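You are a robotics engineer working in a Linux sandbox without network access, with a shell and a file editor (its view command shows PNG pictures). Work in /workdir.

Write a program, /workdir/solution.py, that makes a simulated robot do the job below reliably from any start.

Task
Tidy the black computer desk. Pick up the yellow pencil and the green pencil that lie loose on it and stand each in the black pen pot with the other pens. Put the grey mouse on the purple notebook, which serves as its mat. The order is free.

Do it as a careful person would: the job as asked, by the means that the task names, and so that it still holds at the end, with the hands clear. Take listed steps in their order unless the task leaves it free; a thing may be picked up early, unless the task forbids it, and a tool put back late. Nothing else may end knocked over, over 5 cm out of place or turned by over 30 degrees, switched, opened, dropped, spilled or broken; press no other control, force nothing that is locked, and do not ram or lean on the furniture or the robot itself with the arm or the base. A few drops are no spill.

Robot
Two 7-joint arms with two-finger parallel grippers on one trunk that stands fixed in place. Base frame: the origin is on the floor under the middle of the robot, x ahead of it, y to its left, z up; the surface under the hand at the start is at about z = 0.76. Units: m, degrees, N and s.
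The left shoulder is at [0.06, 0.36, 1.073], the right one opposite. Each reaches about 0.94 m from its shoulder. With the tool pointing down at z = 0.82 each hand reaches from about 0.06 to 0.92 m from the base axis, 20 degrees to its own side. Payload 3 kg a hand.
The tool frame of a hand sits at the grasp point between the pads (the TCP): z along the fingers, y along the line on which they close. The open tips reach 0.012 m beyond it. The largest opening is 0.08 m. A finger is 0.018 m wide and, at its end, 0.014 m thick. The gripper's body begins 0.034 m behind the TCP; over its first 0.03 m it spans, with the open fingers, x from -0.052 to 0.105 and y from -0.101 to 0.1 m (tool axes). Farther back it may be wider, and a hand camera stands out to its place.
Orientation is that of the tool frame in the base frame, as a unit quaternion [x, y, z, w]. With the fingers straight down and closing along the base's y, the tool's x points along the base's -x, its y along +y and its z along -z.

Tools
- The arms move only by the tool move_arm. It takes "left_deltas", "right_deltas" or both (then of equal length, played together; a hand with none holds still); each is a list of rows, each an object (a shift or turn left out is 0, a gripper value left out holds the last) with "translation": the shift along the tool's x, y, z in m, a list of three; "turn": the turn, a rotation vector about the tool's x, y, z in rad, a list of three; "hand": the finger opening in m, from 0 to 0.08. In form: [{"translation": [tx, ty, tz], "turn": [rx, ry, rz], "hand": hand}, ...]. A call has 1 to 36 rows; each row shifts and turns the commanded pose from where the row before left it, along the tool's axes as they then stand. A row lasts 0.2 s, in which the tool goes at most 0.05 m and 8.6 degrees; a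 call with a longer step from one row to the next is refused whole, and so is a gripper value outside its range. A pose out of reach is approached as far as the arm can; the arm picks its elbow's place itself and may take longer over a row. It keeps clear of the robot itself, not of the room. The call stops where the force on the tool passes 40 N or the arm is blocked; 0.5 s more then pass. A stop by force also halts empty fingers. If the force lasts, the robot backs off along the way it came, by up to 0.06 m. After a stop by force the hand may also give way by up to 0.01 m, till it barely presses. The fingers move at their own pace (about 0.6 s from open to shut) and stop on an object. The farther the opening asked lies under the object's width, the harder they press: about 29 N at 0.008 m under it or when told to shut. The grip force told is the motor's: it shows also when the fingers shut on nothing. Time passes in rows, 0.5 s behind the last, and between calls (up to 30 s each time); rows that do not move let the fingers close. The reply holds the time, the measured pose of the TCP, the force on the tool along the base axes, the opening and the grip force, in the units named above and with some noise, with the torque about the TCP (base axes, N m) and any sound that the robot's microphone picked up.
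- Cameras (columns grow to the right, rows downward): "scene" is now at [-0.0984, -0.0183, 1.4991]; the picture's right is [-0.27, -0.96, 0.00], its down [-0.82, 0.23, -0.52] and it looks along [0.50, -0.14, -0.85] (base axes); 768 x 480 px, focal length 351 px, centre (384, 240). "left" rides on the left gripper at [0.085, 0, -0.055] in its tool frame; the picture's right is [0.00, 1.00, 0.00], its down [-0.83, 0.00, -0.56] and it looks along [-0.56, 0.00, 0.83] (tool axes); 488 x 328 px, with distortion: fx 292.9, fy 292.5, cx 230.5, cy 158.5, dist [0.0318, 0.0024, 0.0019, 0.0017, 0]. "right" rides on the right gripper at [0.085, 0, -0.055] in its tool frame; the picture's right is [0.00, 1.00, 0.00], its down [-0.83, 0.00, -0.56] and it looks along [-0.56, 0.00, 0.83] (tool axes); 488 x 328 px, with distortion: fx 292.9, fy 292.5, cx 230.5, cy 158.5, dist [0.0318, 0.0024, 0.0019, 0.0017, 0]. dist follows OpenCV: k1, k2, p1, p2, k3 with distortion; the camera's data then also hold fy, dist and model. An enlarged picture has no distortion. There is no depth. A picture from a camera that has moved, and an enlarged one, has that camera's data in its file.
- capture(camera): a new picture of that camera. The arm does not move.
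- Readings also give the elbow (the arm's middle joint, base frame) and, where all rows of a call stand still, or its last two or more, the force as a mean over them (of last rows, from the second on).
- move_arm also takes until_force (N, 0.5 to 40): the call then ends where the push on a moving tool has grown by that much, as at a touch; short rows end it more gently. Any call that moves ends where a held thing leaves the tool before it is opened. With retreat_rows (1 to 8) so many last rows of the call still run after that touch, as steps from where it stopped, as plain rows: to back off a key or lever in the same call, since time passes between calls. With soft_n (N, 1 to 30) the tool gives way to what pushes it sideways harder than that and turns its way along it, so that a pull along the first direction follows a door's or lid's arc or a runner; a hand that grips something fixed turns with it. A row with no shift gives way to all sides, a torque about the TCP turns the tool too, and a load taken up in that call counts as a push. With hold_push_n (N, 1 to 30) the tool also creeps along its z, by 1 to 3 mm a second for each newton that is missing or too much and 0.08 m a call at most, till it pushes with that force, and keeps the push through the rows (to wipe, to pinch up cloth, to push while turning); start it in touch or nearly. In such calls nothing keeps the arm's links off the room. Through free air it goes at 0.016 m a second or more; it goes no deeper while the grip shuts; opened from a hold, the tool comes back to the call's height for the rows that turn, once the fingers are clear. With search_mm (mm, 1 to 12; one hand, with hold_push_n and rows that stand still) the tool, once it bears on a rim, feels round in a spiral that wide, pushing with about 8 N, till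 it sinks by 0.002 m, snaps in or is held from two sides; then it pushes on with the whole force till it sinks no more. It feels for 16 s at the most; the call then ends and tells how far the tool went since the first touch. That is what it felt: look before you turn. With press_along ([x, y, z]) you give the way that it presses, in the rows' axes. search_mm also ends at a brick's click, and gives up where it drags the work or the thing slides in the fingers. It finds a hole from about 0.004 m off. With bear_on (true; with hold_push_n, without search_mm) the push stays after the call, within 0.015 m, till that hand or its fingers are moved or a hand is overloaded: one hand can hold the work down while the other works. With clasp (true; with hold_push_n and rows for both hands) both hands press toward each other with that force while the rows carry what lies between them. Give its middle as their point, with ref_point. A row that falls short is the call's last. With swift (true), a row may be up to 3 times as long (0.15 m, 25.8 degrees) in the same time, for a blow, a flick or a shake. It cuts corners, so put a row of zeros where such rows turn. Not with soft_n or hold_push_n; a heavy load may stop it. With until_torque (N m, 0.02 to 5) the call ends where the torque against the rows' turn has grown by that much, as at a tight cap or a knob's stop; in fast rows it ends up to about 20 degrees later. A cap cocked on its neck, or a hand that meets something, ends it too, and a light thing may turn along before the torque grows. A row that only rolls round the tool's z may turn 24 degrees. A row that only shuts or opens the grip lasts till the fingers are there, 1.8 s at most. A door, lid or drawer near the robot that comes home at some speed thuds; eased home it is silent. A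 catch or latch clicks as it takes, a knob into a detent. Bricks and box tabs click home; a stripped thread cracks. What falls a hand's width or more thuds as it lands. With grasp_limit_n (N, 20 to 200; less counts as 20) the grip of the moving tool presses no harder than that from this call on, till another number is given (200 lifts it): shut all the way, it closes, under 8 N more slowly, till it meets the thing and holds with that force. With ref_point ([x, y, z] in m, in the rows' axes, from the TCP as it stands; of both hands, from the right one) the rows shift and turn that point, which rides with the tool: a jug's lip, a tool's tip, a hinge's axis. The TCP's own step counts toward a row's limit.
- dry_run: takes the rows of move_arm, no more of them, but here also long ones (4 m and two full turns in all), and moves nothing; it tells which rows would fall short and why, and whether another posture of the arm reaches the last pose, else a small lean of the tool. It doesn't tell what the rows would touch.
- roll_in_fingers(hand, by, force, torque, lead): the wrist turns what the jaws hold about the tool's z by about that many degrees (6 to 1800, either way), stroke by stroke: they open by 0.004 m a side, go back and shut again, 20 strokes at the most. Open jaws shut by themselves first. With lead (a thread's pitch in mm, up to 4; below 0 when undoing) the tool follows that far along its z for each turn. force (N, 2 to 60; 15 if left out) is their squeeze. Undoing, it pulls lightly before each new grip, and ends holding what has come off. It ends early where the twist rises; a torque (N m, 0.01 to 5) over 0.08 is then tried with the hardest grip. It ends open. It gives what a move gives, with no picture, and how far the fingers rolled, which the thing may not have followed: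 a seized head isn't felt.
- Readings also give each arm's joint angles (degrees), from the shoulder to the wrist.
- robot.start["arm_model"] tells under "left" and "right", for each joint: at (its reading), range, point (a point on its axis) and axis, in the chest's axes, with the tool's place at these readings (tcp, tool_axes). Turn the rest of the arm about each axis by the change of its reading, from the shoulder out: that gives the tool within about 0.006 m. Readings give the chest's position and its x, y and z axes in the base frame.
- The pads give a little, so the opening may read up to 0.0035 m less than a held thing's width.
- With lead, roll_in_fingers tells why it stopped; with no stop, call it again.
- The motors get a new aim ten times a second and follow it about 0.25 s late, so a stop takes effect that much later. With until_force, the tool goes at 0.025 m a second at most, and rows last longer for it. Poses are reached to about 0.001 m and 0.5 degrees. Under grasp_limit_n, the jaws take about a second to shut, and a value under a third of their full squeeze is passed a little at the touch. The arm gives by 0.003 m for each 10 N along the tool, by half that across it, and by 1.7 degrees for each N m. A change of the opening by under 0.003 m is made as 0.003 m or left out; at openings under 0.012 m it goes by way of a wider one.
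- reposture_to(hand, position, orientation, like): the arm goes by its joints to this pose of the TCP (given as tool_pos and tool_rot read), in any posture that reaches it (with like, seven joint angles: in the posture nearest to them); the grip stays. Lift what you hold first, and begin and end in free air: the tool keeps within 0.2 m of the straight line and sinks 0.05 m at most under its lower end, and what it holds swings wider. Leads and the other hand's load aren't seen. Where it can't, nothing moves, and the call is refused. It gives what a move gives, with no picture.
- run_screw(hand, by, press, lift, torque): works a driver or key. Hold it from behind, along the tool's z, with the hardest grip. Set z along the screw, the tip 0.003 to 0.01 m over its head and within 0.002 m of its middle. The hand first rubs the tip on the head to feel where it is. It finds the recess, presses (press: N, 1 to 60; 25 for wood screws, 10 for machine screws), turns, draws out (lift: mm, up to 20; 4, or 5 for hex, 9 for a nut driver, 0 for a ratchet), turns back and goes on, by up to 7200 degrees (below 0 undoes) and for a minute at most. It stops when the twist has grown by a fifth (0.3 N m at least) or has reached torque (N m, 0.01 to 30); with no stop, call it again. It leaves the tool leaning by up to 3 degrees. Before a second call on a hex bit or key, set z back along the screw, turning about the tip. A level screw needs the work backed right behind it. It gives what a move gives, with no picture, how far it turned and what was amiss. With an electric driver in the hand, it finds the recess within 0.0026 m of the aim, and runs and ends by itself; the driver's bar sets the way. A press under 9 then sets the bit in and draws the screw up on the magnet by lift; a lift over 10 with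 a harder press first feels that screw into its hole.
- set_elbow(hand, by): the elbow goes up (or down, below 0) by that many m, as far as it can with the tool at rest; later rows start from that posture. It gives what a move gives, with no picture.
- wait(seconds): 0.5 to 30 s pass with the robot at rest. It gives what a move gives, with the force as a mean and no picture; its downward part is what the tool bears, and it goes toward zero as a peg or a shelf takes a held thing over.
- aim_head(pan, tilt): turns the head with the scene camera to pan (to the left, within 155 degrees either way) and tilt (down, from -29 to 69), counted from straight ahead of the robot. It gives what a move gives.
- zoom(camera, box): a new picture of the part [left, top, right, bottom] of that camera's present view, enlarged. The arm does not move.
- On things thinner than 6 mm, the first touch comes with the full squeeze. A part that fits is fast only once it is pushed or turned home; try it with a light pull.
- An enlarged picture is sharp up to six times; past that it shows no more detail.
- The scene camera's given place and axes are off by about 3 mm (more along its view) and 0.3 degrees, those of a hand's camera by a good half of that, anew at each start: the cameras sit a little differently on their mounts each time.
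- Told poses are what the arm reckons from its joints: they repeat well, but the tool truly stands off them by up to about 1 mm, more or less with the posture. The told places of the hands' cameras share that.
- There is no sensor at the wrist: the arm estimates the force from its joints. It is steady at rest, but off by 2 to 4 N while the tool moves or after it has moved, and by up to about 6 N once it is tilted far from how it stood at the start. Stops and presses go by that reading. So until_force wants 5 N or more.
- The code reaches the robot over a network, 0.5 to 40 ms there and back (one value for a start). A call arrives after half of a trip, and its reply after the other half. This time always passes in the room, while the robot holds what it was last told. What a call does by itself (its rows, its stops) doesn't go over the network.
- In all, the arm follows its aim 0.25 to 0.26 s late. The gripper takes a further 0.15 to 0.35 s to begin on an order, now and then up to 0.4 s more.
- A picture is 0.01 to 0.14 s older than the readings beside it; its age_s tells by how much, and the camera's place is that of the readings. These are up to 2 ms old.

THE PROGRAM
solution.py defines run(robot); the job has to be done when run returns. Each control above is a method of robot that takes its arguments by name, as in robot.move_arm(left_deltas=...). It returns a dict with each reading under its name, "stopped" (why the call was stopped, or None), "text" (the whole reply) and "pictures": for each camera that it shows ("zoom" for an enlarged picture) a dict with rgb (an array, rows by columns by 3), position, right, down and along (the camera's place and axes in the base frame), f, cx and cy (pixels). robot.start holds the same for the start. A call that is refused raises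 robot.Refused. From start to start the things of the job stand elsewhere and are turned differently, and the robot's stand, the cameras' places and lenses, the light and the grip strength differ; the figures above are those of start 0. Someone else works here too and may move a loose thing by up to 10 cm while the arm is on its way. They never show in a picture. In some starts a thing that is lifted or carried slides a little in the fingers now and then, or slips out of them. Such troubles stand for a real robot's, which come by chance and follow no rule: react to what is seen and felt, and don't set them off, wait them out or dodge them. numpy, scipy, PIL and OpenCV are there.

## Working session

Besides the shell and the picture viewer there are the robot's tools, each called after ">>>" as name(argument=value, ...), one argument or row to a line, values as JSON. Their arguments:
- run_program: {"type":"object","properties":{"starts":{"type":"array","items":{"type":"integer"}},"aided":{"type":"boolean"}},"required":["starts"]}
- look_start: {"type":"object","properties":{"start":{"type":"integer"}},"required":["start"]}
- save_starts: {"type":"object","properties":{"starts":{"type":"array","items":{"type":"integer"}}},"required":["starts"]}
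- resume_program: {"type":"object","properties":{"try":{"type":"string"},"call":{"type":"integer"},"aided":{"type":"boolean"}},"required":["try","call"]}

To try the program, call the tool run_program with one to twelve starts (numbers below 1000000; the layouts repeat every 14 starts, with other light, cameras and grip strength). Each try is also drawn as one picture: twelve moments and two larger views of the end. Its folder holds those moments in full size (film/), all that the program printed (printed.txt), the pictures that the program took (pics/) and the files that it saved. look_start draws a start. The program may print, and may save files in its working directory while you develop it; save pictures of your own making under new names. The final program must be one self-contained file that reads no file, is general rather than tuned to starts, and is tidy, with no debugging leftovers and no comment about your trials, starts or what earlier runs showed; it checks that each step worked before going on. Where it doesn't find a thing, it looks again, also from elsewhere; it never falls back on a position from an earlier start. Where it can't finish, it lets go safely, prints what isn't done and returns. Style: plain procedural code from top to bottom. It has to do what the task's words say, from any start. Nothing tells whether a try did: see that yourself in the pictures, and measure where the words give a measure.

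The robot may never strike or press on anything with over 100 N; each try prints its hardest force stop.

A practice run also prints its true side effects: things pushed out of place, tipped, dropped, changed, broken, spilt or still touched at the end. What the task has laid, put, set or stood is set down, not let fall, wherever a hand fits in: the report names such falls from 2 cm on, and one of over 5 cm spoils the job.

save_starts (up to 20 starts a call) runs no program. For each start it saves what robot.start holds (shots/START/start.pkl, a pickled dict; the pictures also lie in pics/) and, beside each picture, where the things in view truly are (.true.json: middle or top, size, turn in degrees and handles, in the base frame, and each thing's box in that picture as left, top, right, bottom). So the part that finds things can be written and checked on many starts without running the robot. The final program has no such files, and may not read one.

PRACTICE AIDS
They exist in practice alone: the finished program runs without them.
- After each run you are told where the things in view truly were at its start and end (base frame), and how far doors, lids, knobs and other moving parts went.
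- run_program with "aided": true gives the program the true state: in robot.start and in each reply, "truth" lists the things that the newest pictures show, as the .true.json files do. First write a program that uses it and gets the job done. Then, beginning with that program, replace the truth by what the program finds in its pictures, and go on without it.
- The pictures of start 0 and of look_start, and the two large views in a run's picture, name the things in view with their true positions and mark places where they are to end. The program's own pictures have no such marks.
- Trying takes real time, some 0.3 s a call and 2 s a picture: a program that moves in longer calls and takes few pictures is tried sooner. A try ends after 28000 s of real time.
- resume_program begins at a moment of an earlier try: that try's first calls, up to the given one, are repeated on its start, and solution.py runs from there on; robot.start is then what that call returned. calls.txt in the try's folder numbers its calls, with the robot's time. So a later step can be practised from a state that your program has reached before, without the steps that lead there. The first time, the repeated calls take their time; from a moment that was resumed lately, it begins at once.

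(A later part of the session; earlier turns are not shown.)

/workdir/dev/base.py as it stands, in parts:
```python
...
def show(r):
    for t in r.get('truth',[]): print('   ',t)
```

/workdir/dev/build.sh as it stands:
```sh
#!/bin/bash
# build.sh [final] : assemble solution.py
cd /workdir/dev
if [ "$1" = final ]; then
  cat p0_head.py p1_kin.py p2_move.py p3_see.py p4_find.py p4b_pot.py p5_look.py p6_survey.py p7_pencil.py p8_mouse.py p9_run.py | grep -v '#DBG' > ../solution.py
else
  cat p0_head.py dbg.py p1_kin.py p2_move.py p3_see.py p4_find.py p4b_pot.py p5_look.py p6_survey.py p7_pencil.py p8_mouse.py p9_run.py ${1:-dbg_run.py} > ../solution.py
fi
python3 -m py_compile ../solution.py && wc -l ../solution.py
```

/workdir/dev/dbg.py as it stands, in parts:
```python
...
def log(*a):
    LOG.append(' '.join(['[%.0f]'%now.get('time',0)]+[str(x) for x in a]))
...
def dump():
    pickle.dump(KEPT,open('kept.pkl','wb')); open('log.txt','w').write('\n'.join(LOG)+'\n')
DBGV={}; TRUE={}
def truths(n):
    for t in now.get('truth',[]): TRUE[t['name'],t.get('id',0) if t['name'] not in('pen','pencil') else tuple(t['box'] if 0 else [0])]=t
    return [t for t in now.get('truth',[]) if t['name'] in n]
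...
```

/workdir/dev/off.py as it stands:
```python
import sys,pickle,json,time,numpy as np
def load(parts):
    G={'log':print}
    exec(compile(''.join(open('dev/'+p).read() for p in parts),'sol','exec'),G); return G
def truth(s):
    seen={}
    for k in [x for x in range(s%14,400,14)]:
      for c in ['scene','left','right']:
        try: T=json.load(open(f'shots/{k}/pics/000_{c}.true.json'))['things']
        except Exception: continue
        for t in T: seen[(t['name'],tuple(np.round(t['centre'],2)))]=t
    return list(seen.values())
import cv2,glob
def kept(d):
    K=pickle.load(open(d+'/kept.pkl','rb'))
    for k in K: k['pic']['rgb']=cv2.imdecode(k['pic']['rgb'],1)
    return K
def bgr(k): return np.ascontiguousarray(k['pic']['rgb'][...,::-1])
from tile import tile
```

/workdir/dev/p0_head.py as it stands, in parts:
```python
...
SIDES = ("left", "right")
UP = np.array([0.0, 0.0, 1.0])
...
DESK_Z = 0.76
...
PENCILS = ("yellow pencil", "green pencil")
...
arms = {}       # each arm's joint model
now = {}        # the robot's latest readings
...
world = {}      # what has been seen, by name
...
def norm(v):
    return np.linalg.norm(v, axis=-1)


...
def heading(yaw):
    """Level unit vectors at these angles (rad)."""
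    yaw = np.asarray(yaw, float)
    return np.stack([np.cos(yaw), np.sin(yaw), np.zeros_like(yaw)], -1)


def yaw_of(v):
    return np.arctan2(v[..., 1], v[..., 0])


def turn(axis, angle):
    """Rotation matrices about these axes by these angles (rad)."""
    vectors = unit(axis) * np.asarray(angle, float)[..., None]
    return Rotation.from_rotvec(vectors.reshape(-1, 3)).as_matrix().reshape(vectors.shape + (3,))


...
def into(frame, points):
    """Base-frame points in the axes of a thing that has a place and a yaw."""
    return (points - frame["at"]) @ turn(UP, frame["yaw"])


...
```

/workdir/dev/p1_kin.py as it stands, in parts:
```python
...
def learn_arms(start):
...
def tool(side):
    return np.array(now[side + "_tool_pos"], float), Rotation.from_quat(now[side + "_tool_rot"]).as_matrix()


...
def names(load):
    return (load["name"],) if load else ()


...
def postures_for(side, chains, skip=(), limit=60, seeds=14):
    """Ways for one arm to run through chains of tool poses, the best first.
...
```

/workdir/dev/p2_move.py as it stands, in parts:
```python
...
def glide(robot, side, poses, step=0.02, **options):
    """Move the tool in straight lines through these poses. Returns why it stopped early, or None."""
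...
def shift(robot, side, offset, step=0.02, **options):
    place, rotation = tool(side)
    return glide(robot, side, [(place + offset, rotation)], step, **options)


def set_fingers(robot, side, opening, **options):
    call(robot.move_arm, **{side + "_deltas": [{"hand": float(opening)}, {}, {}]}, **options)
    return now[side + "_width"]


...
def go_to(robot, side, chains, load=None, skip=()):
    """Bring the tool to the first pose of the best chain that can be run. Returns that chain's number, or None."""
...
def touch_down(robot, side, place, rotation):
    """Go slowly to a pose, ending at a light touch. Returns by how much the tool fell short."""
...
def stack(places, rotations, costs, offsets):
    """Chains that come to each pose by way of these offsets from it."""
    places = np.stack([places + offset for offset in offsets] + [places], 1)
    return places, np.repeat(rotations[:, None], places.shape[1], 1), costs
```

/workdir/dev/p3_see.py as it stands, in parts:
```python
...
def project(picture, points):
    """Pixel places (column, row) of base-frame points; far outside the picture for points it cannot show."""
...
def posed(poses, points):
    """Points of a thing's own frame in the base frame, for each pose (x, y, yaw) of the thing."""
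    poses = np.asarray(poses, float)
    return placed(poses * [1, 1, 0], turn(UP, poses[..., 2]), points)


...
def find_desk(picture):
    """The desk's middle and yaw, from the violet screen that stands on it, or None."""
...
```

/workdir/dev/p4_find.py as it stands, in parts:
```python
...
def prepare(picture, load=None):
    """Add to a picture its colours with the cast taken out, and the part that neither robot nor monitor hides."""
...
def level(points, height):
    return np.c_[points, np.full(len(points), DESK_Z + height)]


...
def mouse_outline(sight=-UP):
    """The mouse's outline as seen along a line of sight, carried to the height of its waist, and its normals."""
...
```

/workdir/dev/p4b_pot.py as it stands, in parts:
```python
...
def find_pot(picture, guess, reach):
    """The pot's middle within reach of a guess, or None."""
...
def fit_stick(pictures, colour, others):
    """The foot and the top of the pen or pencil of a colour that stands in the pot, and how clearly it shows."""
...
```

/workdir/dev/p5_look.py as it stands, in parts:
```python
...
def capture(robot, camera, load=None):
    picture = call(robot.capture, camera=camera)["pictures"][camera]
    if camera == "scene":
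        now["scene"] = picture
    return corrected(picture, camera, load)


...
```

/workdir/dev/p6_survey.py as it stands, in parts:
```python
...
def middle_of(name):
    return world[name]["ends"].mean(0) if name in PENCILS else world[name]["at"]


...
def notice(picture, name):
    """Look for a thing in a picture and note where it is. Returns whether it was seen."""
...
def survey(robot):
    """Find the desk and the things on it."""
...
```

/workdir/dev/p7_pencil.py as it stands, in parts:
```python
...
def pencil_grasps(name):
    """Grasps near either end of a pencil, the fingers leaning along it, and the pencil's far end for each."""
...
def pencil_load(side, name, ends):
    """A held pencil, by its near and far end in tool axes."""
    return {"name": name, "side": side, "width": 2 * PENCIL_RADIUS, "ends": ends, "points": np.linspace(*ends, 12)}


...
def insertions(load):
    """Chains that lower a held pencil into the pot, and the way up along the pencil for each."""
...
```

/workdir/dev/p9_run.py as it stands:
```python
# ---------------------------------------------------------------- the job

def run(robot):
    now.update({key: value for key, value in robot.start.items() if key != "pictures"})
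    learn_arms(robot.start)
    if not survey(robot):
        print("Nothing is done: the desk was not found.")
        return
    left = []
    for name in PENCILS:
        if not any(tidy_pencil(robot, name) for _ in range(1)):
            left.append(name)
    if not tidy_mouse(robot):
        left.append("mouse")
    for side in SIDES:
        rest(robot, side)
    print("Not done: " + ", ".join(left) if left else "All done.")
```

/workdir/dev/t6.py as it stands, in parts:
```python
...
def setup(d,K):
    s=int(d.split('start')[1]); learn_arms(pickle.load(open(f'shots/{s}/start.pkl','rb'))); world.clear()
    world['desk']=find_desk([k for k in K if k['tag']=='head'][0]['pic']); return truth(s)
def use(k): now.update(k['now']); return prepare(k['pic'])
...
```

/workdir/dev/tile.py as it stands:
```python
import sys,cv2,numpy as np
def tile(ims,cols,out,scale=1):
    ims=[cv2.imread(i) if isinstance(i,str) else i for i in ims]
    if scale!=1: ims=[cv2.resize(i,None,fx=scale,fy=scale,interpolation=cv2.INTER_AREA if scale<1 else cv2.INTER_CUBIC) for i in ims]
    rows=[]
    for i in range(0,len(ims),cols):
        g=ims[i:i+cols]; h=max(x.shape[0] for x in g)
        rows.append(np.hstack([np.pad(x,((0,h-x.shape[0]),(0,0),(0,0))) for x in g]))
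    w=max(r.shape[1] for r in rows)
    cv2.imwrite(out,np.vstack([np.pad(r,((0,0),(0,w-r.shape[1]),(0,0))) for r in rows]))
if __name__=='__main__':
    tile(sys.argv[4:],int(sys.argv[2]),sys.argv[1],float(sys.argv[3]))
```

```bash
cd /workdir; ls runs/011_start1; grep -v '\] pic\|\] path\|\] ring' runs/011_start1/log.txt | cut -c1-220
```

```text
calls.txt
film
film.png
kept.pkl
log.txt
pics
printed.txt
solution.py
[3] desk [ 0.671 -0.241 -0.019] 0.66
[8] desk [ 0.673 -0.24  -0.025] 0.78
[8] seen keyboard [ 0.44  -0.032  0.76 ] 0.75 
[8] seen notebook [0.697 0.191 0.76 ] 0.78 err [-2 -3] yaw -1 tilt 0
[8] seen mouse [ 0.566 -0.415  0.76 ] 0.76 err [11 -5] yaw 1 tilt 0
[8] seen pot [ 0.567 -0.093  0.76 ] 0 err [7 1] yaw -180 tilt 0
[8] seen yellow pencil [ 0.328 -0.082  0.765] 0 err [3 2 1] yaw -0 tilt 0
[8] seen green pencil None
[8] seen green pencil [0.373 0.268 0.763] 0 err [ 8  5 -1] yaw -0 tilt 9
[39] seen white [ 0.576 -0.098  0.831] 0.78 err [-1 -2  0] yaw 131 tilt 90
[39] seen blue [ 0.536 -0.094  0.834] 0.76 err [ 4 -1 -1] yaw -174 tilt 97
[39] seen red [ 0.549 -0.066  0.834] 0.68 err [ 4  4 -1] yaw -163 tilt 83
[39] seen black [ 0.58  -0.122  0.834] 0.59 err [ 7 -3 -1] yaw 123 tilt 91
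[39] seen yellow pencil [ 0.53  -0.101  0.851] 0.0 err [205 -17  87] yaw -148 tilt 0
[39] seen green pencil [ 0.53  -0.101  0.851] 0.0 err [205 -17  87] yaw -148 tilt 0
[39] seen pot [ 0.563 -0.094  0.76 ] 0 err [3 0] yaw -180 tilt 0
[39] mount right [-1.2  0.3  1.6]
[47] seen yellow pencil [ 0.328 -0.084  0.764] 0 err [3 0 0] yaw -0 tilt 0
[47] seen keyboard [ 0.432 -0.015  0.76 ] 0.27 err [ 2 19] yaw 0 tilt 0
[47] grasp 0 2.49 1.55
[52] touch 6 None [0.6 0.7 0. ] [1.0, -0.1, 0.3]
[53] shut 0.0067 22.3
[55] inhand yellow pencil true [57.9  2.  47.8] model [58.7  0.  47.2] w 0.0067 tilt 1 z [0.789, 0.797]
[65] insert {'line_gap': np.float64(0.0111), 'close': np.float64(0.0141), 'gap': np.float64(0.0449)} lean 4.9 cost 0.6 0.6
[65] inhand yellow pencil true [59.1  1.9 47.6] model [58.7  0.  47.2] w 0.0067 tilt 95 z [0.954, 1.126]
[73] lowered None [2.7, -2.2, -0.4]
[76] touch 6 stopped in row 9 (right hand): the force [-0.5 -1.2  4.3] [1.7, -1.6, -1.2]
[76] inhand yellow pencil true [60.4  1.1 46.8] model [58.7  0.  47.2] w 0.0067 tilt 94 z [0.764, 0.936]
[101] seen white [ 0.576 -0.094  0.831] 0.82 err [-1  2  0] yaw -28 tilt 90
[101] seen blue [ 0.537 -0.093  0.834] 0.62 err [ 5  0 -1] yaw -170 tilt 96
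[101] seen red [ 0.547 -0.07   0.834] 0.72 err [ 2  0 -1] yaw 178 tilt 83
[101] seen black [ 0.576 -0.126  0.834] 0.43 err [ 3 -7 -1] yaw -78 tilt 91
[101] seen yellow pencil [ 0.547 -0.121  0.851] 0.43 err [3 1 1] yaw 167 tilt 96
[101] seen green pencil [ 0.531 -0.102  0.851] 0.0 err [-13  20   1] yaw 77 tilt 96
[101] seen pot [ 0.563 -0.096  0.76 ] 0 err [ 3 -2] yaw -180 tilt 0
[101] mount right [-0.4  0.8  1.2]
[126] seen white [ 0.572 -0.094  0.831] 0.84 err [-5  2  0] yaw -4 tilt 90
[126] seen blue [ 0.532 -0.095  0.834] 0.67 err [ 0 -2 -1] yaw -178 tilt 96
[126] seen red [ 0.546 -0.07   0.834] 0.73 err [ 1  0 -1] yaw -174 tilt 83
[126] seen black [ 0.576 -0.123  0.834] 0.61 err [ 3 -4 -1] yaw 140 tilt 91
[126] seen yellow pencil [ 0.545 -0.124  0.851] 0.36 err [ 1 -2  1] yaw 144 tilt 96
[126] seen green pencil [ 0.528 -0.101  0.851] 0.0 err [-16  21   1] yaw 77 tilt 96
[126] seen pot [ 0.56  -0.095  0.76 ] 0 err [ 0 -1] yaw -180 tilt 0
[126] mount left [1.2 1.4 1. ]
[143] seen green pencil [0.367 0.263 0.764] 0 err [2 0 0] yaw -0 tilt 9
[143] seen keyboard [ 0.43  -0.031  0.76 ] 0.36 err [0 3] yaw -0 tilt 0
[143] grasp 0 0.0 0.0
[147] touch 6 None [-0.5 -0.4 -0.5] [-0.5, 0.3, 1.6]
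[149] shut 0.0064 22.0
[150] inhand green pencil true [50.4 -0.3 60.4] model [57.8  0.  46.4] w 0.0067 tilt 14 z [0.756, 0.802]
[162] insert {'line_gap': np.float64(0.0058), 'close': np.float64(0.0087), 'gap': np.float64(0.0614)} lean 7.5 cost 3.44 3.44
[162] inhand green pencil true [51.4 -0.2 61.8] model [57.8  0.  46.4] w 0.0064 tilt 104 z [0.953, 1.121]
[171] lowered None [-4.0, -0.5, 0.1]
[174] touch 6 None [-0.5  0.6  0.6] [-3.7, 0.9, 1.0]
[174] inhand green pencil true [43.9 -0.8 68.3] model [57.8  0.  46.4] w 0.0067 tilt 111 z [0.767, 0.93]
[193] seen white [ 0.572 -0.097  0.831] 0.81 err [-5 -4 -1] yaw 137 tilt 91
[193] seen blue [ 0.555 -0.08   0.824] 0.71 err [ 1 -1  1] yaw -178 tilt 60
[193] seen red [ 0.567 -0.081  0.824] 0.61 err [0 0 1] yaw -179 tilt 122
[193] seen black [ 0.586 -0.108  0.834] 0.56 err [3 0 0] yaw -154 tilt 99
[193] seen yellow pencil [ 0.542 -0.089  0.838] 0.31 err [-1 -1  2] yaw 177 tilt 70
[193] seen green pencil [ 0.538 -0.11   0.851] 0.08 err [ -5 -22  15] yaw 34 tilt 70
[193] seen pot [ 0.561 -0.092  0.76 ] 0 err [ 0 -1] yaw -179 tilt 0
[193] mount left [-0.6 -0.   0.3]
[205] seen mouse None
[215] seen mouse [ 0.557 -0.41   0.76 ] 1.04 err [2 0] yaw 0 tilt 0
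[225] seen mouse None
[231] seen mouse [ 0.558 -0.411  0.76 ] 1.02 err [ 3 -1] yaw -0 tilt 0
[236] seen mouse [ 0.556 -0.411  0.76 ] 1.02 err [ 1 -1] yaw -0 tilt 0
[238] seen mouse [ 0.552 -0.411  0.76 ] 0.82 err [-3 -1] yaw -1 tilt 0
[243] shut None 0.0627 21.7
[244] inhand mouse true [-12.7  -0.6  -4. ] model [-15.4  -1.6  -5.2] w 0.0627 tilt 0 z [0.784, 0.822]
[256] inhand mouse true [-13.   -0.8  -3.2] model [-15.4  -1.6  -5.2] w 0.0624 tilt 3 z [0.771, 0.813]
[259] touch 6 stopped in row 10 (right hand): the forc [-0.2 -0.3  4.9] [0.4, -0.2, 1.4]
[269] seen notebook [0.7   0.191 0.76 ] 0.78 err [ 1 -3] yaw 0 tilt 0
[287] seen mouse [ 0.415 -0.345  0.76 ] 1.05 err [-2  0] yaw 1 tilt 0
[289] seen mouse [ 0.413 -0.341  0.76 ] 0.7 err [-4  4] yaw -1 tilt 0
[294] shut None 0.063 21.9
[296] inhand mouse true [13.7  0.6  4.5] model [7.9 0.4 2. ] w 0.063 tilt 1 z [0.785, 0.823]
[307] inhand mouse true [14.   0.6  4.3] model [7.9 0.4 2. ] w 0.063 tilt 0 z [0.788, 0.826]
[309] touch 6 None [0.9 0.7 3.9] [0.4, 3.2, 5.2]
[314] seen mouse [0.709 0.19  0.76 ] 0.95 err [ 2 -2] yaw -1 tilt 0
```

View /workdir/runs/011_start1/film.png

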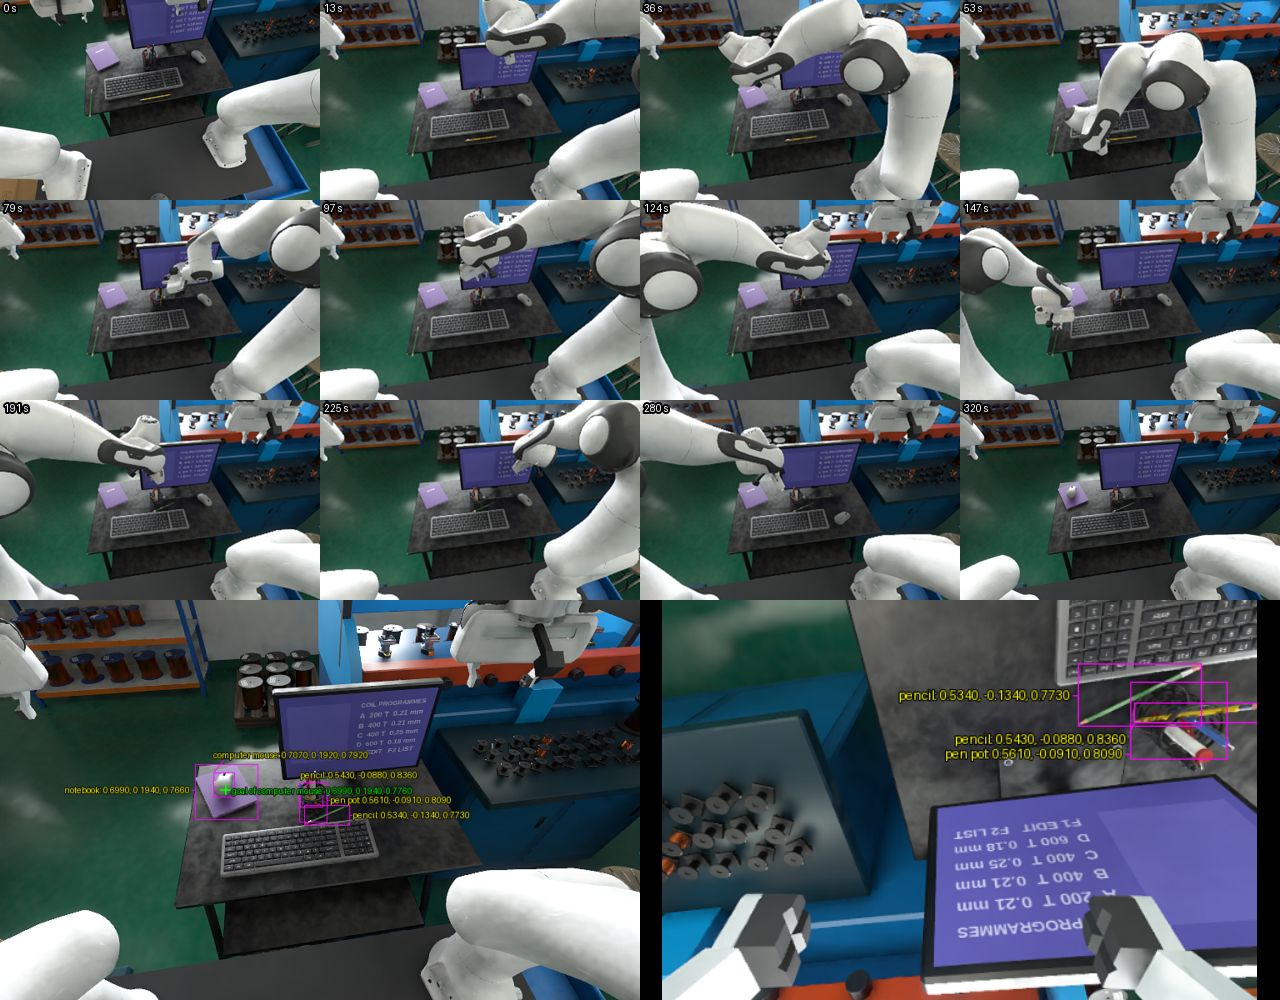

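```bash
cd /workdir; cat > dev/show.py <<'E'
# show.py rundir cols scale i j k ...  -> v/show.png
from off import *
K=kept(sys.argv[1]); ims=[]
for i in sys.argv[4:]:
    im=bgr(K[int(i)]); cv2.putText(im,'%s %s t=%.0f'%(i,K[int(i)]['camera'],K[int(i)]['now']['time']),(3,14),0,0.5,(0,255,255),1)
    ims.append(cv2.resize(im,(int(im.shape[1]*328/im.shape[0]),328),interpolation=cv2.INTER_AREA))
tile(ims,int(sys.argv[2]),'v/show.png',float(sys.argv[3]))
E
grep 'pic' runs/011_start1/log.txt | tr '\n' ' '; python3 dev/show.py runs/011_start1 4 1 9 10 11 12 23 24 25 26
```

```text
[3] pic 0 scene  [8] pic 1 scene  [8] pic 2 scene  [8] pic 3 scene  [15] pic 4 right  [20] pic 5 right  [25] pic 6 right  [39] pic 7 right  [47] pic 8 right  [49] pic 9 right  [55] pic 10 right  [65] pic 11 right  [65] pic 12 scene  [76] pic 13 scene  [89] pic 14 right  [91] pic 15 right  [97] pic 16 right  [101] pic 17 right  [113] pic 18 left  [116] pic 19 left  [118] pic 20 left  [126] pic 21 left  [143] pic 22 left  [144] pic 23 left  [150] pic 24 left  [162] pic 25 left  [162] pic 26 scene  [174] pic 27 scene  [182] pic 28 left  [184] pic 29 left  [188] pic 30 left  [193] pic 31 left  [205] pic 32 right  [215] pic 33 right  [225] pic 34 right  [231] pic 35 right  [236] pic 36 right  [238] pic 37 right  [244] pic 38 right  [256] pic 39 right  [269] pic 40 left  [287] pic 41 left  [289] pic 42 left  [296] pic 43 left  [307] pic 44 left  [314] pic 45 left  
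```

View /workdir/v/show.png

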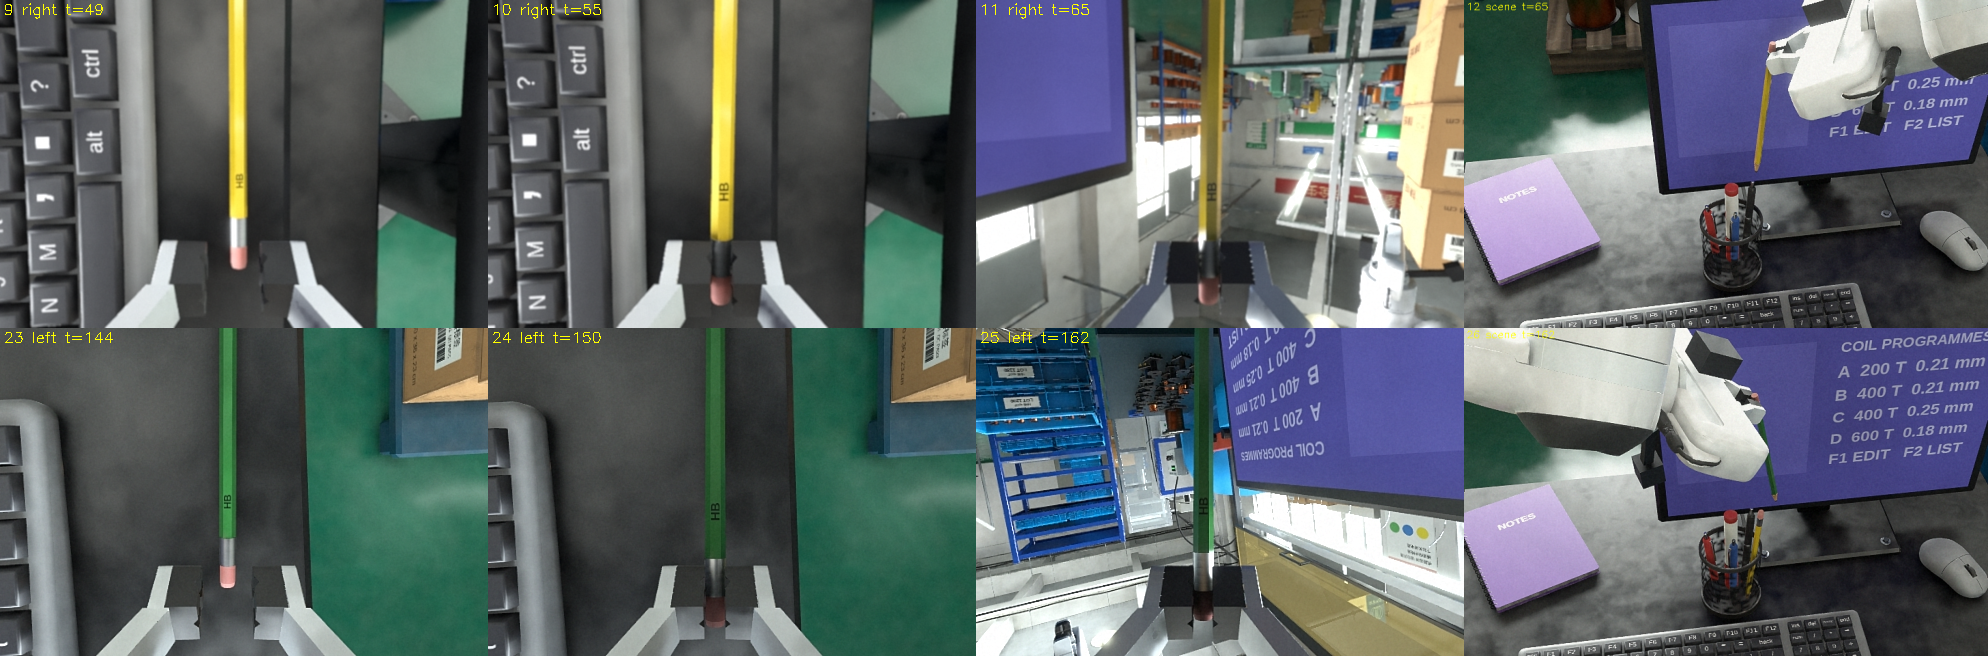

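```bash
cd /workdir; cat > dev/sim.py <<'E'
# offline worlds from kept data
from off import *
G=load(['p0_head.py','dbg.py','p1_kin.py','p2_move.py','p3_see.py','p4_find.py','p4b_pot.py','p5_look.py','p6_survey.py','p7_pencil.py','p8_mouse.py']); G['log']=lambda *a:0; globals().update(G)
import os
D=sorted(glob.glob('runs/009_*')+glob.glob('runs/010_*'),key=lambda d:int(d.split('start')[1])%14)
def make(d):
    K=kept(d); s=int(d.split('start')[1]); learn_arms(pickle.load(open(f'shots/{s}/start.pkl','rb'))); world.clear()
    h=[k for k in K if k['tag']=='head'][0]; now.update(h['now']); world['desk']=find_desk(h['pic']); T=truth(s)
    for t in T:
        c=np.array(t['centre']); y=np.radians(t['yaw']); at=np.r_[c[:2],DESK_Z]
        if t['name']=='pen pot': world['pot']={'at':at}
        n={'keyboard':'keyboard','notebook':'notebook','computer mouse':'mouse'}.get(t['name'])
        if n: world[n]={'at':at,'yaw':y+np.pi/2}
        if t['name']=='pencil': world[PENCILS[int(into(world['desk'],c)[1]>0.2)]]={'ends':c+np.outer([-0.087,0.088],heading(y))}
    if 'mouse' not in world: world['mouse']={'at':np.array([0.173,-0.74,0.76]),'yaw':np.radians(92)}
    P=[]
    for k in K:
        if k['tag']=='pot': now.update(k['now']); P.append(prepare(k['pic']))
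    for p in P: p['position']=p['position']+world['pot']['at']-find_pot(p,world['pot']['at'],0.02)
    S={}
    for col in('white','blue','red','black'): S[col],v=fit_stick(P,col,S)
    world['pot']['sticks']=S; now.update(h['now'])
    return s,pickle.loads(pickle.dumps((dict(arms),dict(now),dict(world))))
if not os.path.exists('v/worlds.pkl'): pickle.dump([make(d) for d in D],open('v/worlds.pkl','wb'))
WORLDS=pickle.load(open('v/worlds.pkl','rb'))
def enter(w):
    a,n,wo=pickle.loads(pickle.dumps(w)); arms.update(a); now.update(n); world.clear(); world.update(wo)
E
cat > dev/t11.py <<'E'
from sim import *
for s,w in WORLDS:
    enter(w); o=['L%d'%(s%14)]
    for side in SIDES:
        o.append(side+' picks '+''.join(n[0] for n in PENCILS if postures_for(side,pencil_grasps(n),(n,))))
        for tau in (0,8,30):
            t=np.radians(tau); d=np.array([np.cos(t),0,np.sin(t)]); c=np.array([-0.009,0,0.012])-0.003*np.array([-np.sin(t),0,np.cos(t)])
            L=pencil_load(side,'yellow pencil',c+np.outer([-0.008,0.167],d)); ch,ups=insertions(L); W=postures_for(side,ch,names(L))
            o.append('%d:'%tau+('%.1f/%.1f g%.0f'%(W[0][0],ch[2].min(),DBGV['line_gap'][W[0][1]]*1000) if W else '-'))
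    print(' | '.join(o))
E
time python3 dev/t11.py
```

```text
L0 | left picks g | 0:12.4/2.9 g7 | 8:7.6/2.0 g7 | 30:3.2/1.8 g8 | right picks g | 0:4.6/2.9 g6 | 8:4.4/2.0 g6 | 30:2.9/1.8 g8
L1 | left picks yg | 0:4.3/0.8 g10 | 8:3.4/0.4 g12 | 30:1.9/0.4 g12 | right picks yg | 0:1.7/0.8 g12 | 8:1.5/0.4 g12 | 30:1.1/0.4 g12
L2 | left picks yg | 0:5.2/2.1 g14 | 8:4.0/0.5 g14 | 30:1.9/0.2 g14 | right picks yg | 0:- | 8:9.8/0.5 g9 | 30:3.0/0.2 g14
L3 | left picks yg | 0:9.3/7.3 g1 | 8:8.8/7.2 g1 | 30:8.3/7.2 g1 | right picks yg | 0:9.4/7.3 g0 | 8:9.1/7.2 g0 | 30:9.0/7.2 g1
L4 | left picks yg | 0:5.3/2.5 g7 | 8:3.7/2.0 g7 | 30:2.7/0.9 g7 | right picks yg | 0:5.4/2.5 g7 | 8:4.4/2.0 g6 | 30:2.9/0.9 g7
L5 | left picks y | 0:- | 8:- | 30:- | right picks yg | 0:2.3/1.4 g9 | 8:1.7/1.1 g9 | 30:1.6/1.1 g9
L6 | left picks yg | 0:2.3/1.0 g12 | 8:2.0/0.8 g12 | 30:1.5/0.8 g12 | right picks yg | 0:4.6/1.0 g8 | 8:3.2/0.8 g12 | 30:1.9/0.8 g12
L7 | left picks yg | 0:5.0/1.3 g9 | 8:4.2/0.8 g9 | 30:1.9/0.5 g10 | right picks yg | 0:2.3/1.3 g10 | 8:1.6/0.8 g10 | 30:1.3/0.5 g10
L8 | left picks yg | 0:4.1/0.8 g12 | 8:3.8/0.5 g11 | 30:1.7/0.3 g13 | right picks yg | 0:1.8/0.8 g13 | 8:1.4/0.5 g13 | 30:1.0/0.3 g13
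L9 | left picks yg | 0:3.2/0.9 g12 | 8:4.1/0.6 g12 | 30:1.7/0.4 g12 | right picks y | 0:1.9/0.9 g12 | 8:1.4/0.6 g12 | 30:1.0/0.4 g12
L10 | left picks yg | 0:6.0/2.3 g10 | 8:4.4/1.4 g10 | 30:1.9/0.7 g10 | right picks yg | 0:3.1/2.3 g7 | 8:2.8/1.4 g7 | 30:1.9/0.7 g10
L11 | left picks yg | 0:4.3/3.0 g6 | 8:4.3/1.3 g6 | 30:2.5/0.8 g11 | right picks yg | 0:4.3/3.0 g9 | 8:3.9/1.3 g9 | 30:2.1/0.8 g11
L12 | left picks yg | 0:4.2/1.0 g10 | 8:3.3/0.7 g10 | 30:1.6/0.7 g10 | right picks yg | 0:2.3/1.0 g13 | 8:2.0/0.7 g13 | 30:1.5/0.7 g10
real	0m50.155s
user	0m49.396s
sys	0m0.956s
```

```bash
cd /workdir; cat > dev/x_grip.py <<'E'
def true_pencil(robot,side,c0):
    capture(robot,side)
    t=min(truths(('pencil',)),key=lambda t:norm(c0-t['centre'])); return t
def run(robot):
    import traceback
    try: run2(robot)
    except Exception: print(traceback.format_exc()[-900:])
    finally: dump()
def run2(robot):
    now.update({key: value for key, value in robot.start.items() if key != "pictures"}); learn_arms(robot.start); survey(robot)
    name='green pencil'; side='left'
    set_fingers(robot,side,0.018); g=go_to(robot,side,pencil_grasps(name),skip=(name,))
    notice(capture(robot,side),name)
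    for tau in (0,8,12,16,20,25,30,35,40):
      for clear in (0.0003,0.0015):
        t=true_pencil(robot,side,middle_of(name)); along=heading(np.radians(t['yaw'])); e=np.array(t['centre'])-0.087*along; e[2]=0.764
        if abs(t['centre'][2]-0.764)>0.002: print('lost'); return
        tilt=np.radians(tau); across=np.cross(along,UP); f=np.sin(tilt)*along-np.cos(tilt)*UP; R=np.stack([np.cross(across,f),across,f],-1)
        P=e+0.008*along-(0.004-clear)*UP-R@[-0.009,0,0.012]
        glide(robot,side,[(P+0.03*UP,R),(P+0.012*UP,R)]); touch_down(robot,side,P,R); z=tool(side)[0][2]-P[2]
        set_fingers(robot,side,0); w=now[side+'_width']; p0,R0=tool(side)
        shift(robot,side,0.03*UP,0.01)
        t1=true_pencil(robot,side,middle_of(name)); c1=(np.array(t1['centre'])-tool(side)[0])@tool(side)[1]
        glide(robot,side,[(p0+0.1*UP,R0),(p0+0.03*UP,R0)],0.04)
        t2=true_pencil(robot,side,middle_of(name)); c2=(np.array(t2['centre'])-tool(side)[0])@tool(side)[1]
        log('RES',tau,clear,'dz %.1f'%(z*1000),w,'tilt',t1['tilt'],t2['tilt'],(c1*1000).round(),(c2*1000).round(),t1['foot_top_z'],now[side+'_width'])
        glide(robot,side,[(p0+0.001*UP,R0)],0.005); set_fingers(robot,side,0.018); shift(robot,side,0.04*UP)
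E
dev/build.sh x_grip.py
```

```text
1521 ../solution.py
```

>>> run_program(
  starts=[2,6],
  aided=true,
)

```text
start 2: the program ran to its end; ended at 237 s after 210 calls; force stops 0; side effects: none; picture: runs/012_start2/film.png
truly, at the start (base frame, m): pencil middle [0.275, -0.127, 0.764], turned -90.0 degrees; pen pot middle [0.529, -0.043, 0.809], turned -17.0 degrees; pencil middle [0.35, 0.273, 0.764], turned 67.0 degrees; computer mouse middle [0.367, -0.388, 0.779], turned -12.0 degrees; notebook middle [0.618, 0.228, 0.766], turned -130.0 degrees; pen middle [0.537, -0.071, 0.835], turned 103.0 degrees; pen middle [0.556, -0.052, 0.835], turned 165.0 degrees; marker pen middle [0.514, -0.036, 0.831], turned 90.0 degrees; pen middle [0.523, -0.016, 0.835], turned -81.0 degrees; keyboard middle [0.38, -0.077, 0.773], turned -90.0 degrees
truly, at the end (base frame, m): pencil middle [0.275, -0.127, 0.764], turned -90.0 degrees; pen pot middle [0.529, -0.043, 0.809], turned -17.0 degrees; pencil middle [0.287, 0.207, 0.764], turned 67.0 degrees; computer mouse middle [0.367, -0.388, 0.779], turned -12.0 degrees; notebook middle [0.618, 0.228, 0.766], turned -130.0 degrees; keyboard middle [0.38, -0.077, 0.773], turned -90.0 degrees; pen middle [0.523, -0.016, 0.835], turned -81.0 degrees; marker pen middle [0.514, -0.036, 0.831], turned 90.0 degrees; pen middle [0.537, -0.071, 0.835], turned 103.0 degrees; pen middle [0.556, -0.052, 0.835], turned 165.0 degrees

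start 6: the program ran to its end; ended at 222 s after 210 calls; force stops 0; side effects: none; picture: runs/012_start6/film.png
truly, at the start (base frame, m): pencil middle [0.325, -0.132, 0.764], turned -90.0 degrees; pen pot middle [0.559, -0.228, 0.809], turned 76.0 degrees; pencil middle [0.509, 0.214, 0.764], turned -137.0 degrees; computer mouse middle [0.561, -0.432, 0.779], turned -150.0 degrees; notebook middle [0.756, 0.2, 0.766], turned -46.0 degrees; pen middle [0.532, -0.235, 0.835], turned 12.0 degrees; pen middle [0.586, -0.219, 0.835], turned -164.0 degrees; marker pen middle [0.553, -0.244, 0.831], turned -177.0 degrees; pen middle [0.567, -0.201, 0.835], turned -102.0 degrees
truly, at the end (base frame, m): pencil middle [0.325, -0.132, 0.764], turned -90.0 degrees; pen pot middle [0.559, -0.228, 0.809], turned 76.0 degrees; pencil middle [0.511, 0.216, 0.764], turned -138.0 degrees; computer mouse middle [0.561, -0.432, 0.779], turned -150.0 degrees; notebook middle [0.756, 0.2, 0.766], turned -46.0 degrees; keyboard middle [0.43, -0.082, 0.773], turned -90.0 degrees
```

```bash
cd /workdir; for d in runs/012_*; do grep 'RES\|stopped' $d/log.txt | cut -c1-150; echo; done
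```

```text
[22] RES 0 0.0003 dz 0.4 0.0 tilt 0 0 [ 13. -37.  38.] [ 13. -37.  39.] [0.76, 0.768] 0.0
[38] RES 0 0.0015 dz -0.6 0.0067 tilt 3 3 [70.  0. 12.] [70. -0. 11.] [0.785, 0.798] 0.0067
[50] RES 8 0.0003 dz 0.7 0.0067 tilt 0 0 [70.  0. 20.] [71. -1. 20.] [0.789, 0.797] 0.0067
[61] RES 8 0.0015 dz -0.1 0.0067 tilt 0 0 [70. -0. 21.] [69. -0. 21.] [0.79, 0.797] 0.0067
[72] RES 12 0.0003 dz 0.2 0.0067 tilt 0 0 [70.  1. 25.] [70.  0. 26.] [0.79, 0.798] 0.0067
[85] RES 12 0.0015 dz 0.2 0.0067 tilt 0 0 [62.  0. 54.] [ 52.  -1. 103.] [0.76, 0.768] 0.0
[102] RES 16 0.0003 dz 1.1 0.0067 tilt 0 0 [68. -1. 32.] [68.  0. 32.] [0.789, 0.797] 0.0067
[115] RES 16 0.0015 dz 0.1 0.0067 tilt 0 0 [67. -1. 31.] [67. -0. 32.] [0.79, 0.798] 0.0067
[127] RES 20 0.0003 dz -0.1 0.0067 tilt 0 0 [66. -0. 35.] [66.  1. 36.] [0.79, 0.797] 0.0067
[139] RES 20 0.0015 dz 0.7 0.0067 tilt 0 0 [66. -1. 37.] [66. -1. 37.] [0.79, 0.797] 0.0067
[150] RES 25 0.0003 dz 0.6 0.0067 tilt 0 0 [63. -0. 43.] [64. -0. 43.] [0.79, 0.798] 0.0067
[162] RES 25 0.0015 dz -0.7 0.0067 tilt 0 0 [64. -0. 43.] [63. -0. 43.] [0.79, 0.798] 0.0067
[173] RES 30 0.0003 dz 0.3 0.0067 tilt 0 0 [62.  0. 49.] [61.  1. 49.] [0.789, 0.797] 0.0067
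[185] RES 30 0.0015 dz 1.0 0.0066 tilt 0 0 [60. -0. 50.] [  7.  -0. 101.] [0.789, 0.797] 0.0
[199] RES 35 0.0003 dz 0.3 0.0067 tilt 0 0 [58. -0. 55.] [58. -0. 54.] [0.79, 0.798] 0.0067
[210] RES 35 0.0015 dz 0.2 0.0066 tilt 11 11 [47. -0. 66.] [48.  0. 67.] [0.759, 0.799] 0.0066
[221] RES 40 0.0003 dz 0.7 0.0066 tilt 0 3 [53.  0. 61.] [51. -0. 64.] [0.79, 0.798] 0.0066
[232] RES 40 0.0015 dz 0.1 0.0066 tilt 0 0 [52. -1. 60.] [52. -1. 61.] [0.79, 0.797] 0.0066

[24] RES 0 0.0003 dz -0.1 0.0066 tilt 0 0 [70. -1.  8.] [70. -1.  9.] [0.79, 0.798] 0.0066
[35] RES 0 0.0015 dz -0.4 0.0066 tilt 0 0 [71. -0.  9.] [70. -0.  9.] [0.79, 0.798] 0.0066
[46] RES 8 0.0003 dz 0.2 0.0066 tilt 0 0 [70.  0. 20.] [70.  0. 19.] [0.789, 0.797] 0.0066
[58] RES 8 0.0015 dz 0.2 0.0066 tilt 0 0 [70.  0. 21.] [70.  1. 21.] [0.789, 0.797] 0.0066
[69] RES 12 0.0003 dz 0.2 0.0066 tilt 0 0 [68.  1. 25.] [68. -0. 25.] [0.79, 0.798] 0.0066
[81] RES 12 0.0015 dz 0.3 0.0066 tilt 0 0 [69.  1. 25.] [68.  0. 26.] [0.791, 0.798] 0.0066
[92] RES 16 0.0003 dz -0.1 0.0066 tilt 0 1 [68. -0. 30.] [68. -0. 30.] [0.79, 0.797] 0.0066
[103] RES 16 0.0015 dz -0.8 0.0066 tilt 0 0 [56.  0. 59.] [56.  0. 59.] [0.76, 0.768] 0.0
[116] RES 20 0.0003 dz 0.0 0.0066 tilt 18 18 [67.  0. 36.] [66.  1. 35.] [0.788, 0.798] 0.0066
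[127] RES 20 0.0015 dz -1.3 0.0066 tilt 18 18 [65. -0. 36.] [65. -1. 36.] [0.789, 0.799] 0.0066
[138] RES 25 0.0003 dz -0.3 0.0066 tilt 18 18 [65.  1. 42.] [64.  0. 42.] [0.789, 0.799] 0.0066
[150] RES 25 0.0015 dz -1.0 0.0066 tilt 18 18 [64.  0. 42.] [61. -0. 47.] [0.789, 0.799] 0.0066
[161] RES 30 0.0003 dz -0.2 0.0066 tilt 18 18 [61.  0. 48.] [62.  1. 48.] [0.789, 0.799] 0.0066
[172] RES 30 0.0015 dz -0.5 0.0066 tilt 18 18 [61.  1. 49.] [61.  0. 49.] [0.789, 0.799] 0.0066
[184] RES 35 0.0003 dz -0.2 0.0066 tilt 18 18 [59.  1. 55.] [58.  1. 55.] [0.789, 0.799] 0.0066
[195] RES 35 0.0015 dz 0.1 0.0063 tilt 18 18 [57.  0. 56.] [57. -0. 56.] [0.788, 0.798] 0.0063
[206] RES 40 0.0003 dz -0.3 0.0066 tilt 18 18 [54. -1. 60.] [54. -0. 60.] [0.789, 0.798] 0.0066
[217] RES 40 0.0015 dz 0.0 0.0059 tilt 18 18 [34.  1. 84.] [34.  0. 84.] [0.759, 0.769] 0.0
```

```bash
cd /workdir
python3 dev/show.py runs/011_start1 4 1 32 34 37 38 39 42 44 45
```

```text
(no output)
```

View /workdir/v/show.png

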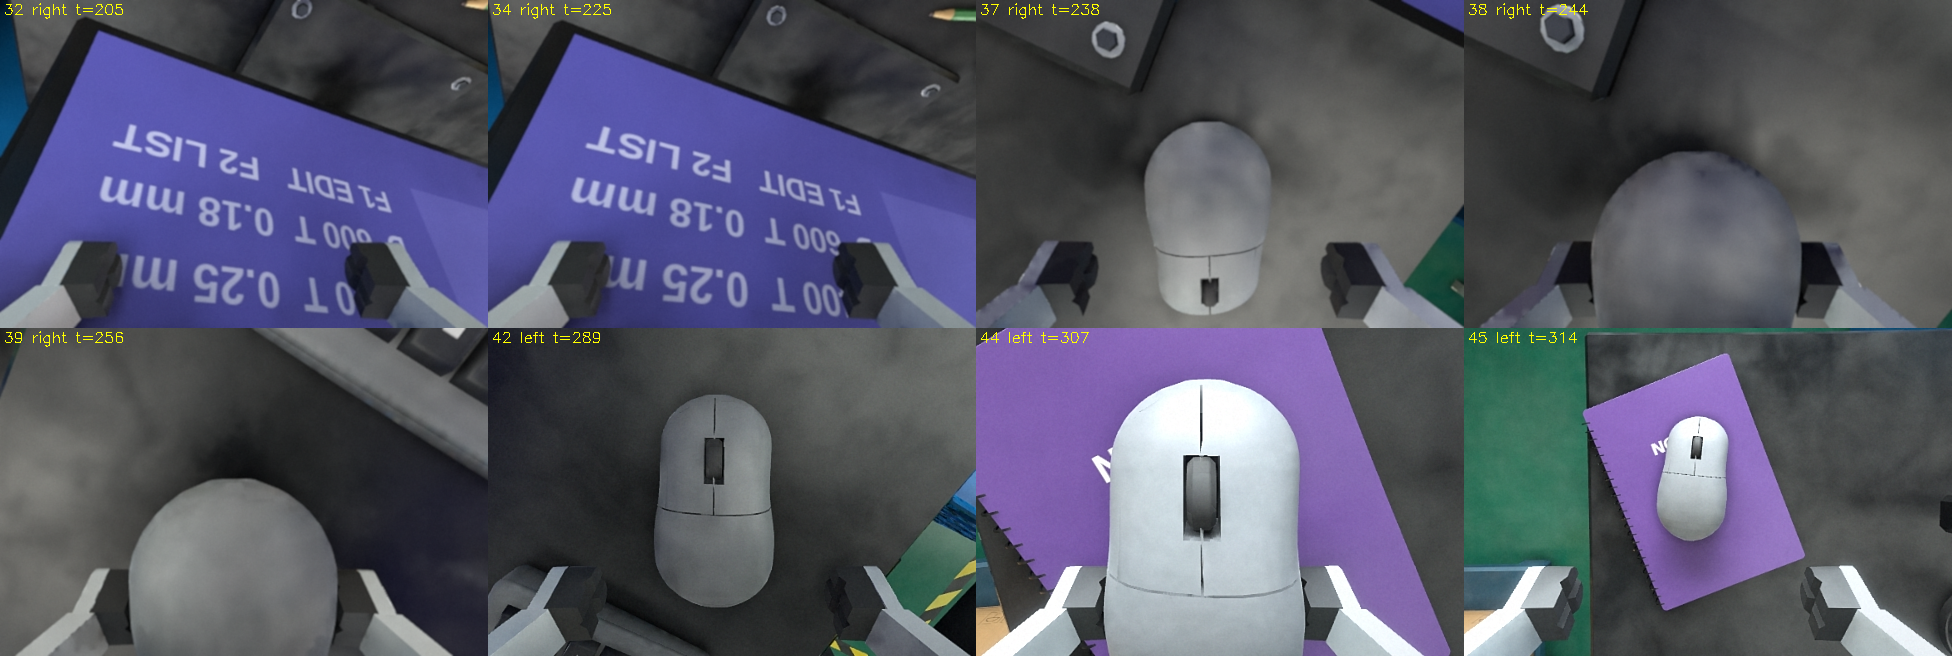

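```bash
cd /workdir; cat > dev/t12.py <<'E'
from t6 import *
V=[]
for d in D+['runs/011_start1']:
    K=kept(d)
    if '011' in d: learn_arms(pickle.load(open('shots/1/start.pkl','rb'))); world['desk']=K[5]['world']['desk']; ks=[K[i] for i in (33,35,36,37,41,42)]
    else: setup(d,K); ks=[k for k in K if k['tag']=='mouse']
    for k in ks:
        p=use(k); t=[t for t in k['truth'] if t['name']=='computer mouse']
        if t: V.append((p,np.r_[t[0]['centre'][:2],np.radians(t[0]['yaw']+90)]))
# side profile by silhouettes: draw the views with a grid overlay
ims=[]
for p,pose in V:
    eye=(p['position']-[*pose[:2],DESK_Z])@turn(UP,pose[2]); lean=np.degrees(np.arctan2(norm(eye[:2]),eye[2]))
    if lean<24: continue
    c=project(p,np.array([*pose[:2],DESK_Z+0.015])); s=3*norm(eye)/0.26*0.8
    M=np.array([[s,0,160-s*c[0]],[0,s,160-s*c[1]]]); im=cv2.warpAffine(p['rgb'][...,::-1],M,(320,320),flags=cv2.INTER_CUBIC)
    e,_=mouse_outline(-eye)
    for q in project(p,posed(pose,level(e,0.012))): cv2.circle(im,tuple((M@[*q,1]).round().astype(int).tolist()),1,(0,0,255),-1)
    cv2.putText(im,'%.0f az%.0f'%(lean,np.degrees(yaw_of(eye))),(3,14),0,0.5,(0,255,255),1); ims.append(im)
tile(ims,6,'v/mice.png'); pickle.dump(V,open('v/mice.pkl','wb'))
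E
python3 dev/t12.py
```

```text
(no output)
```

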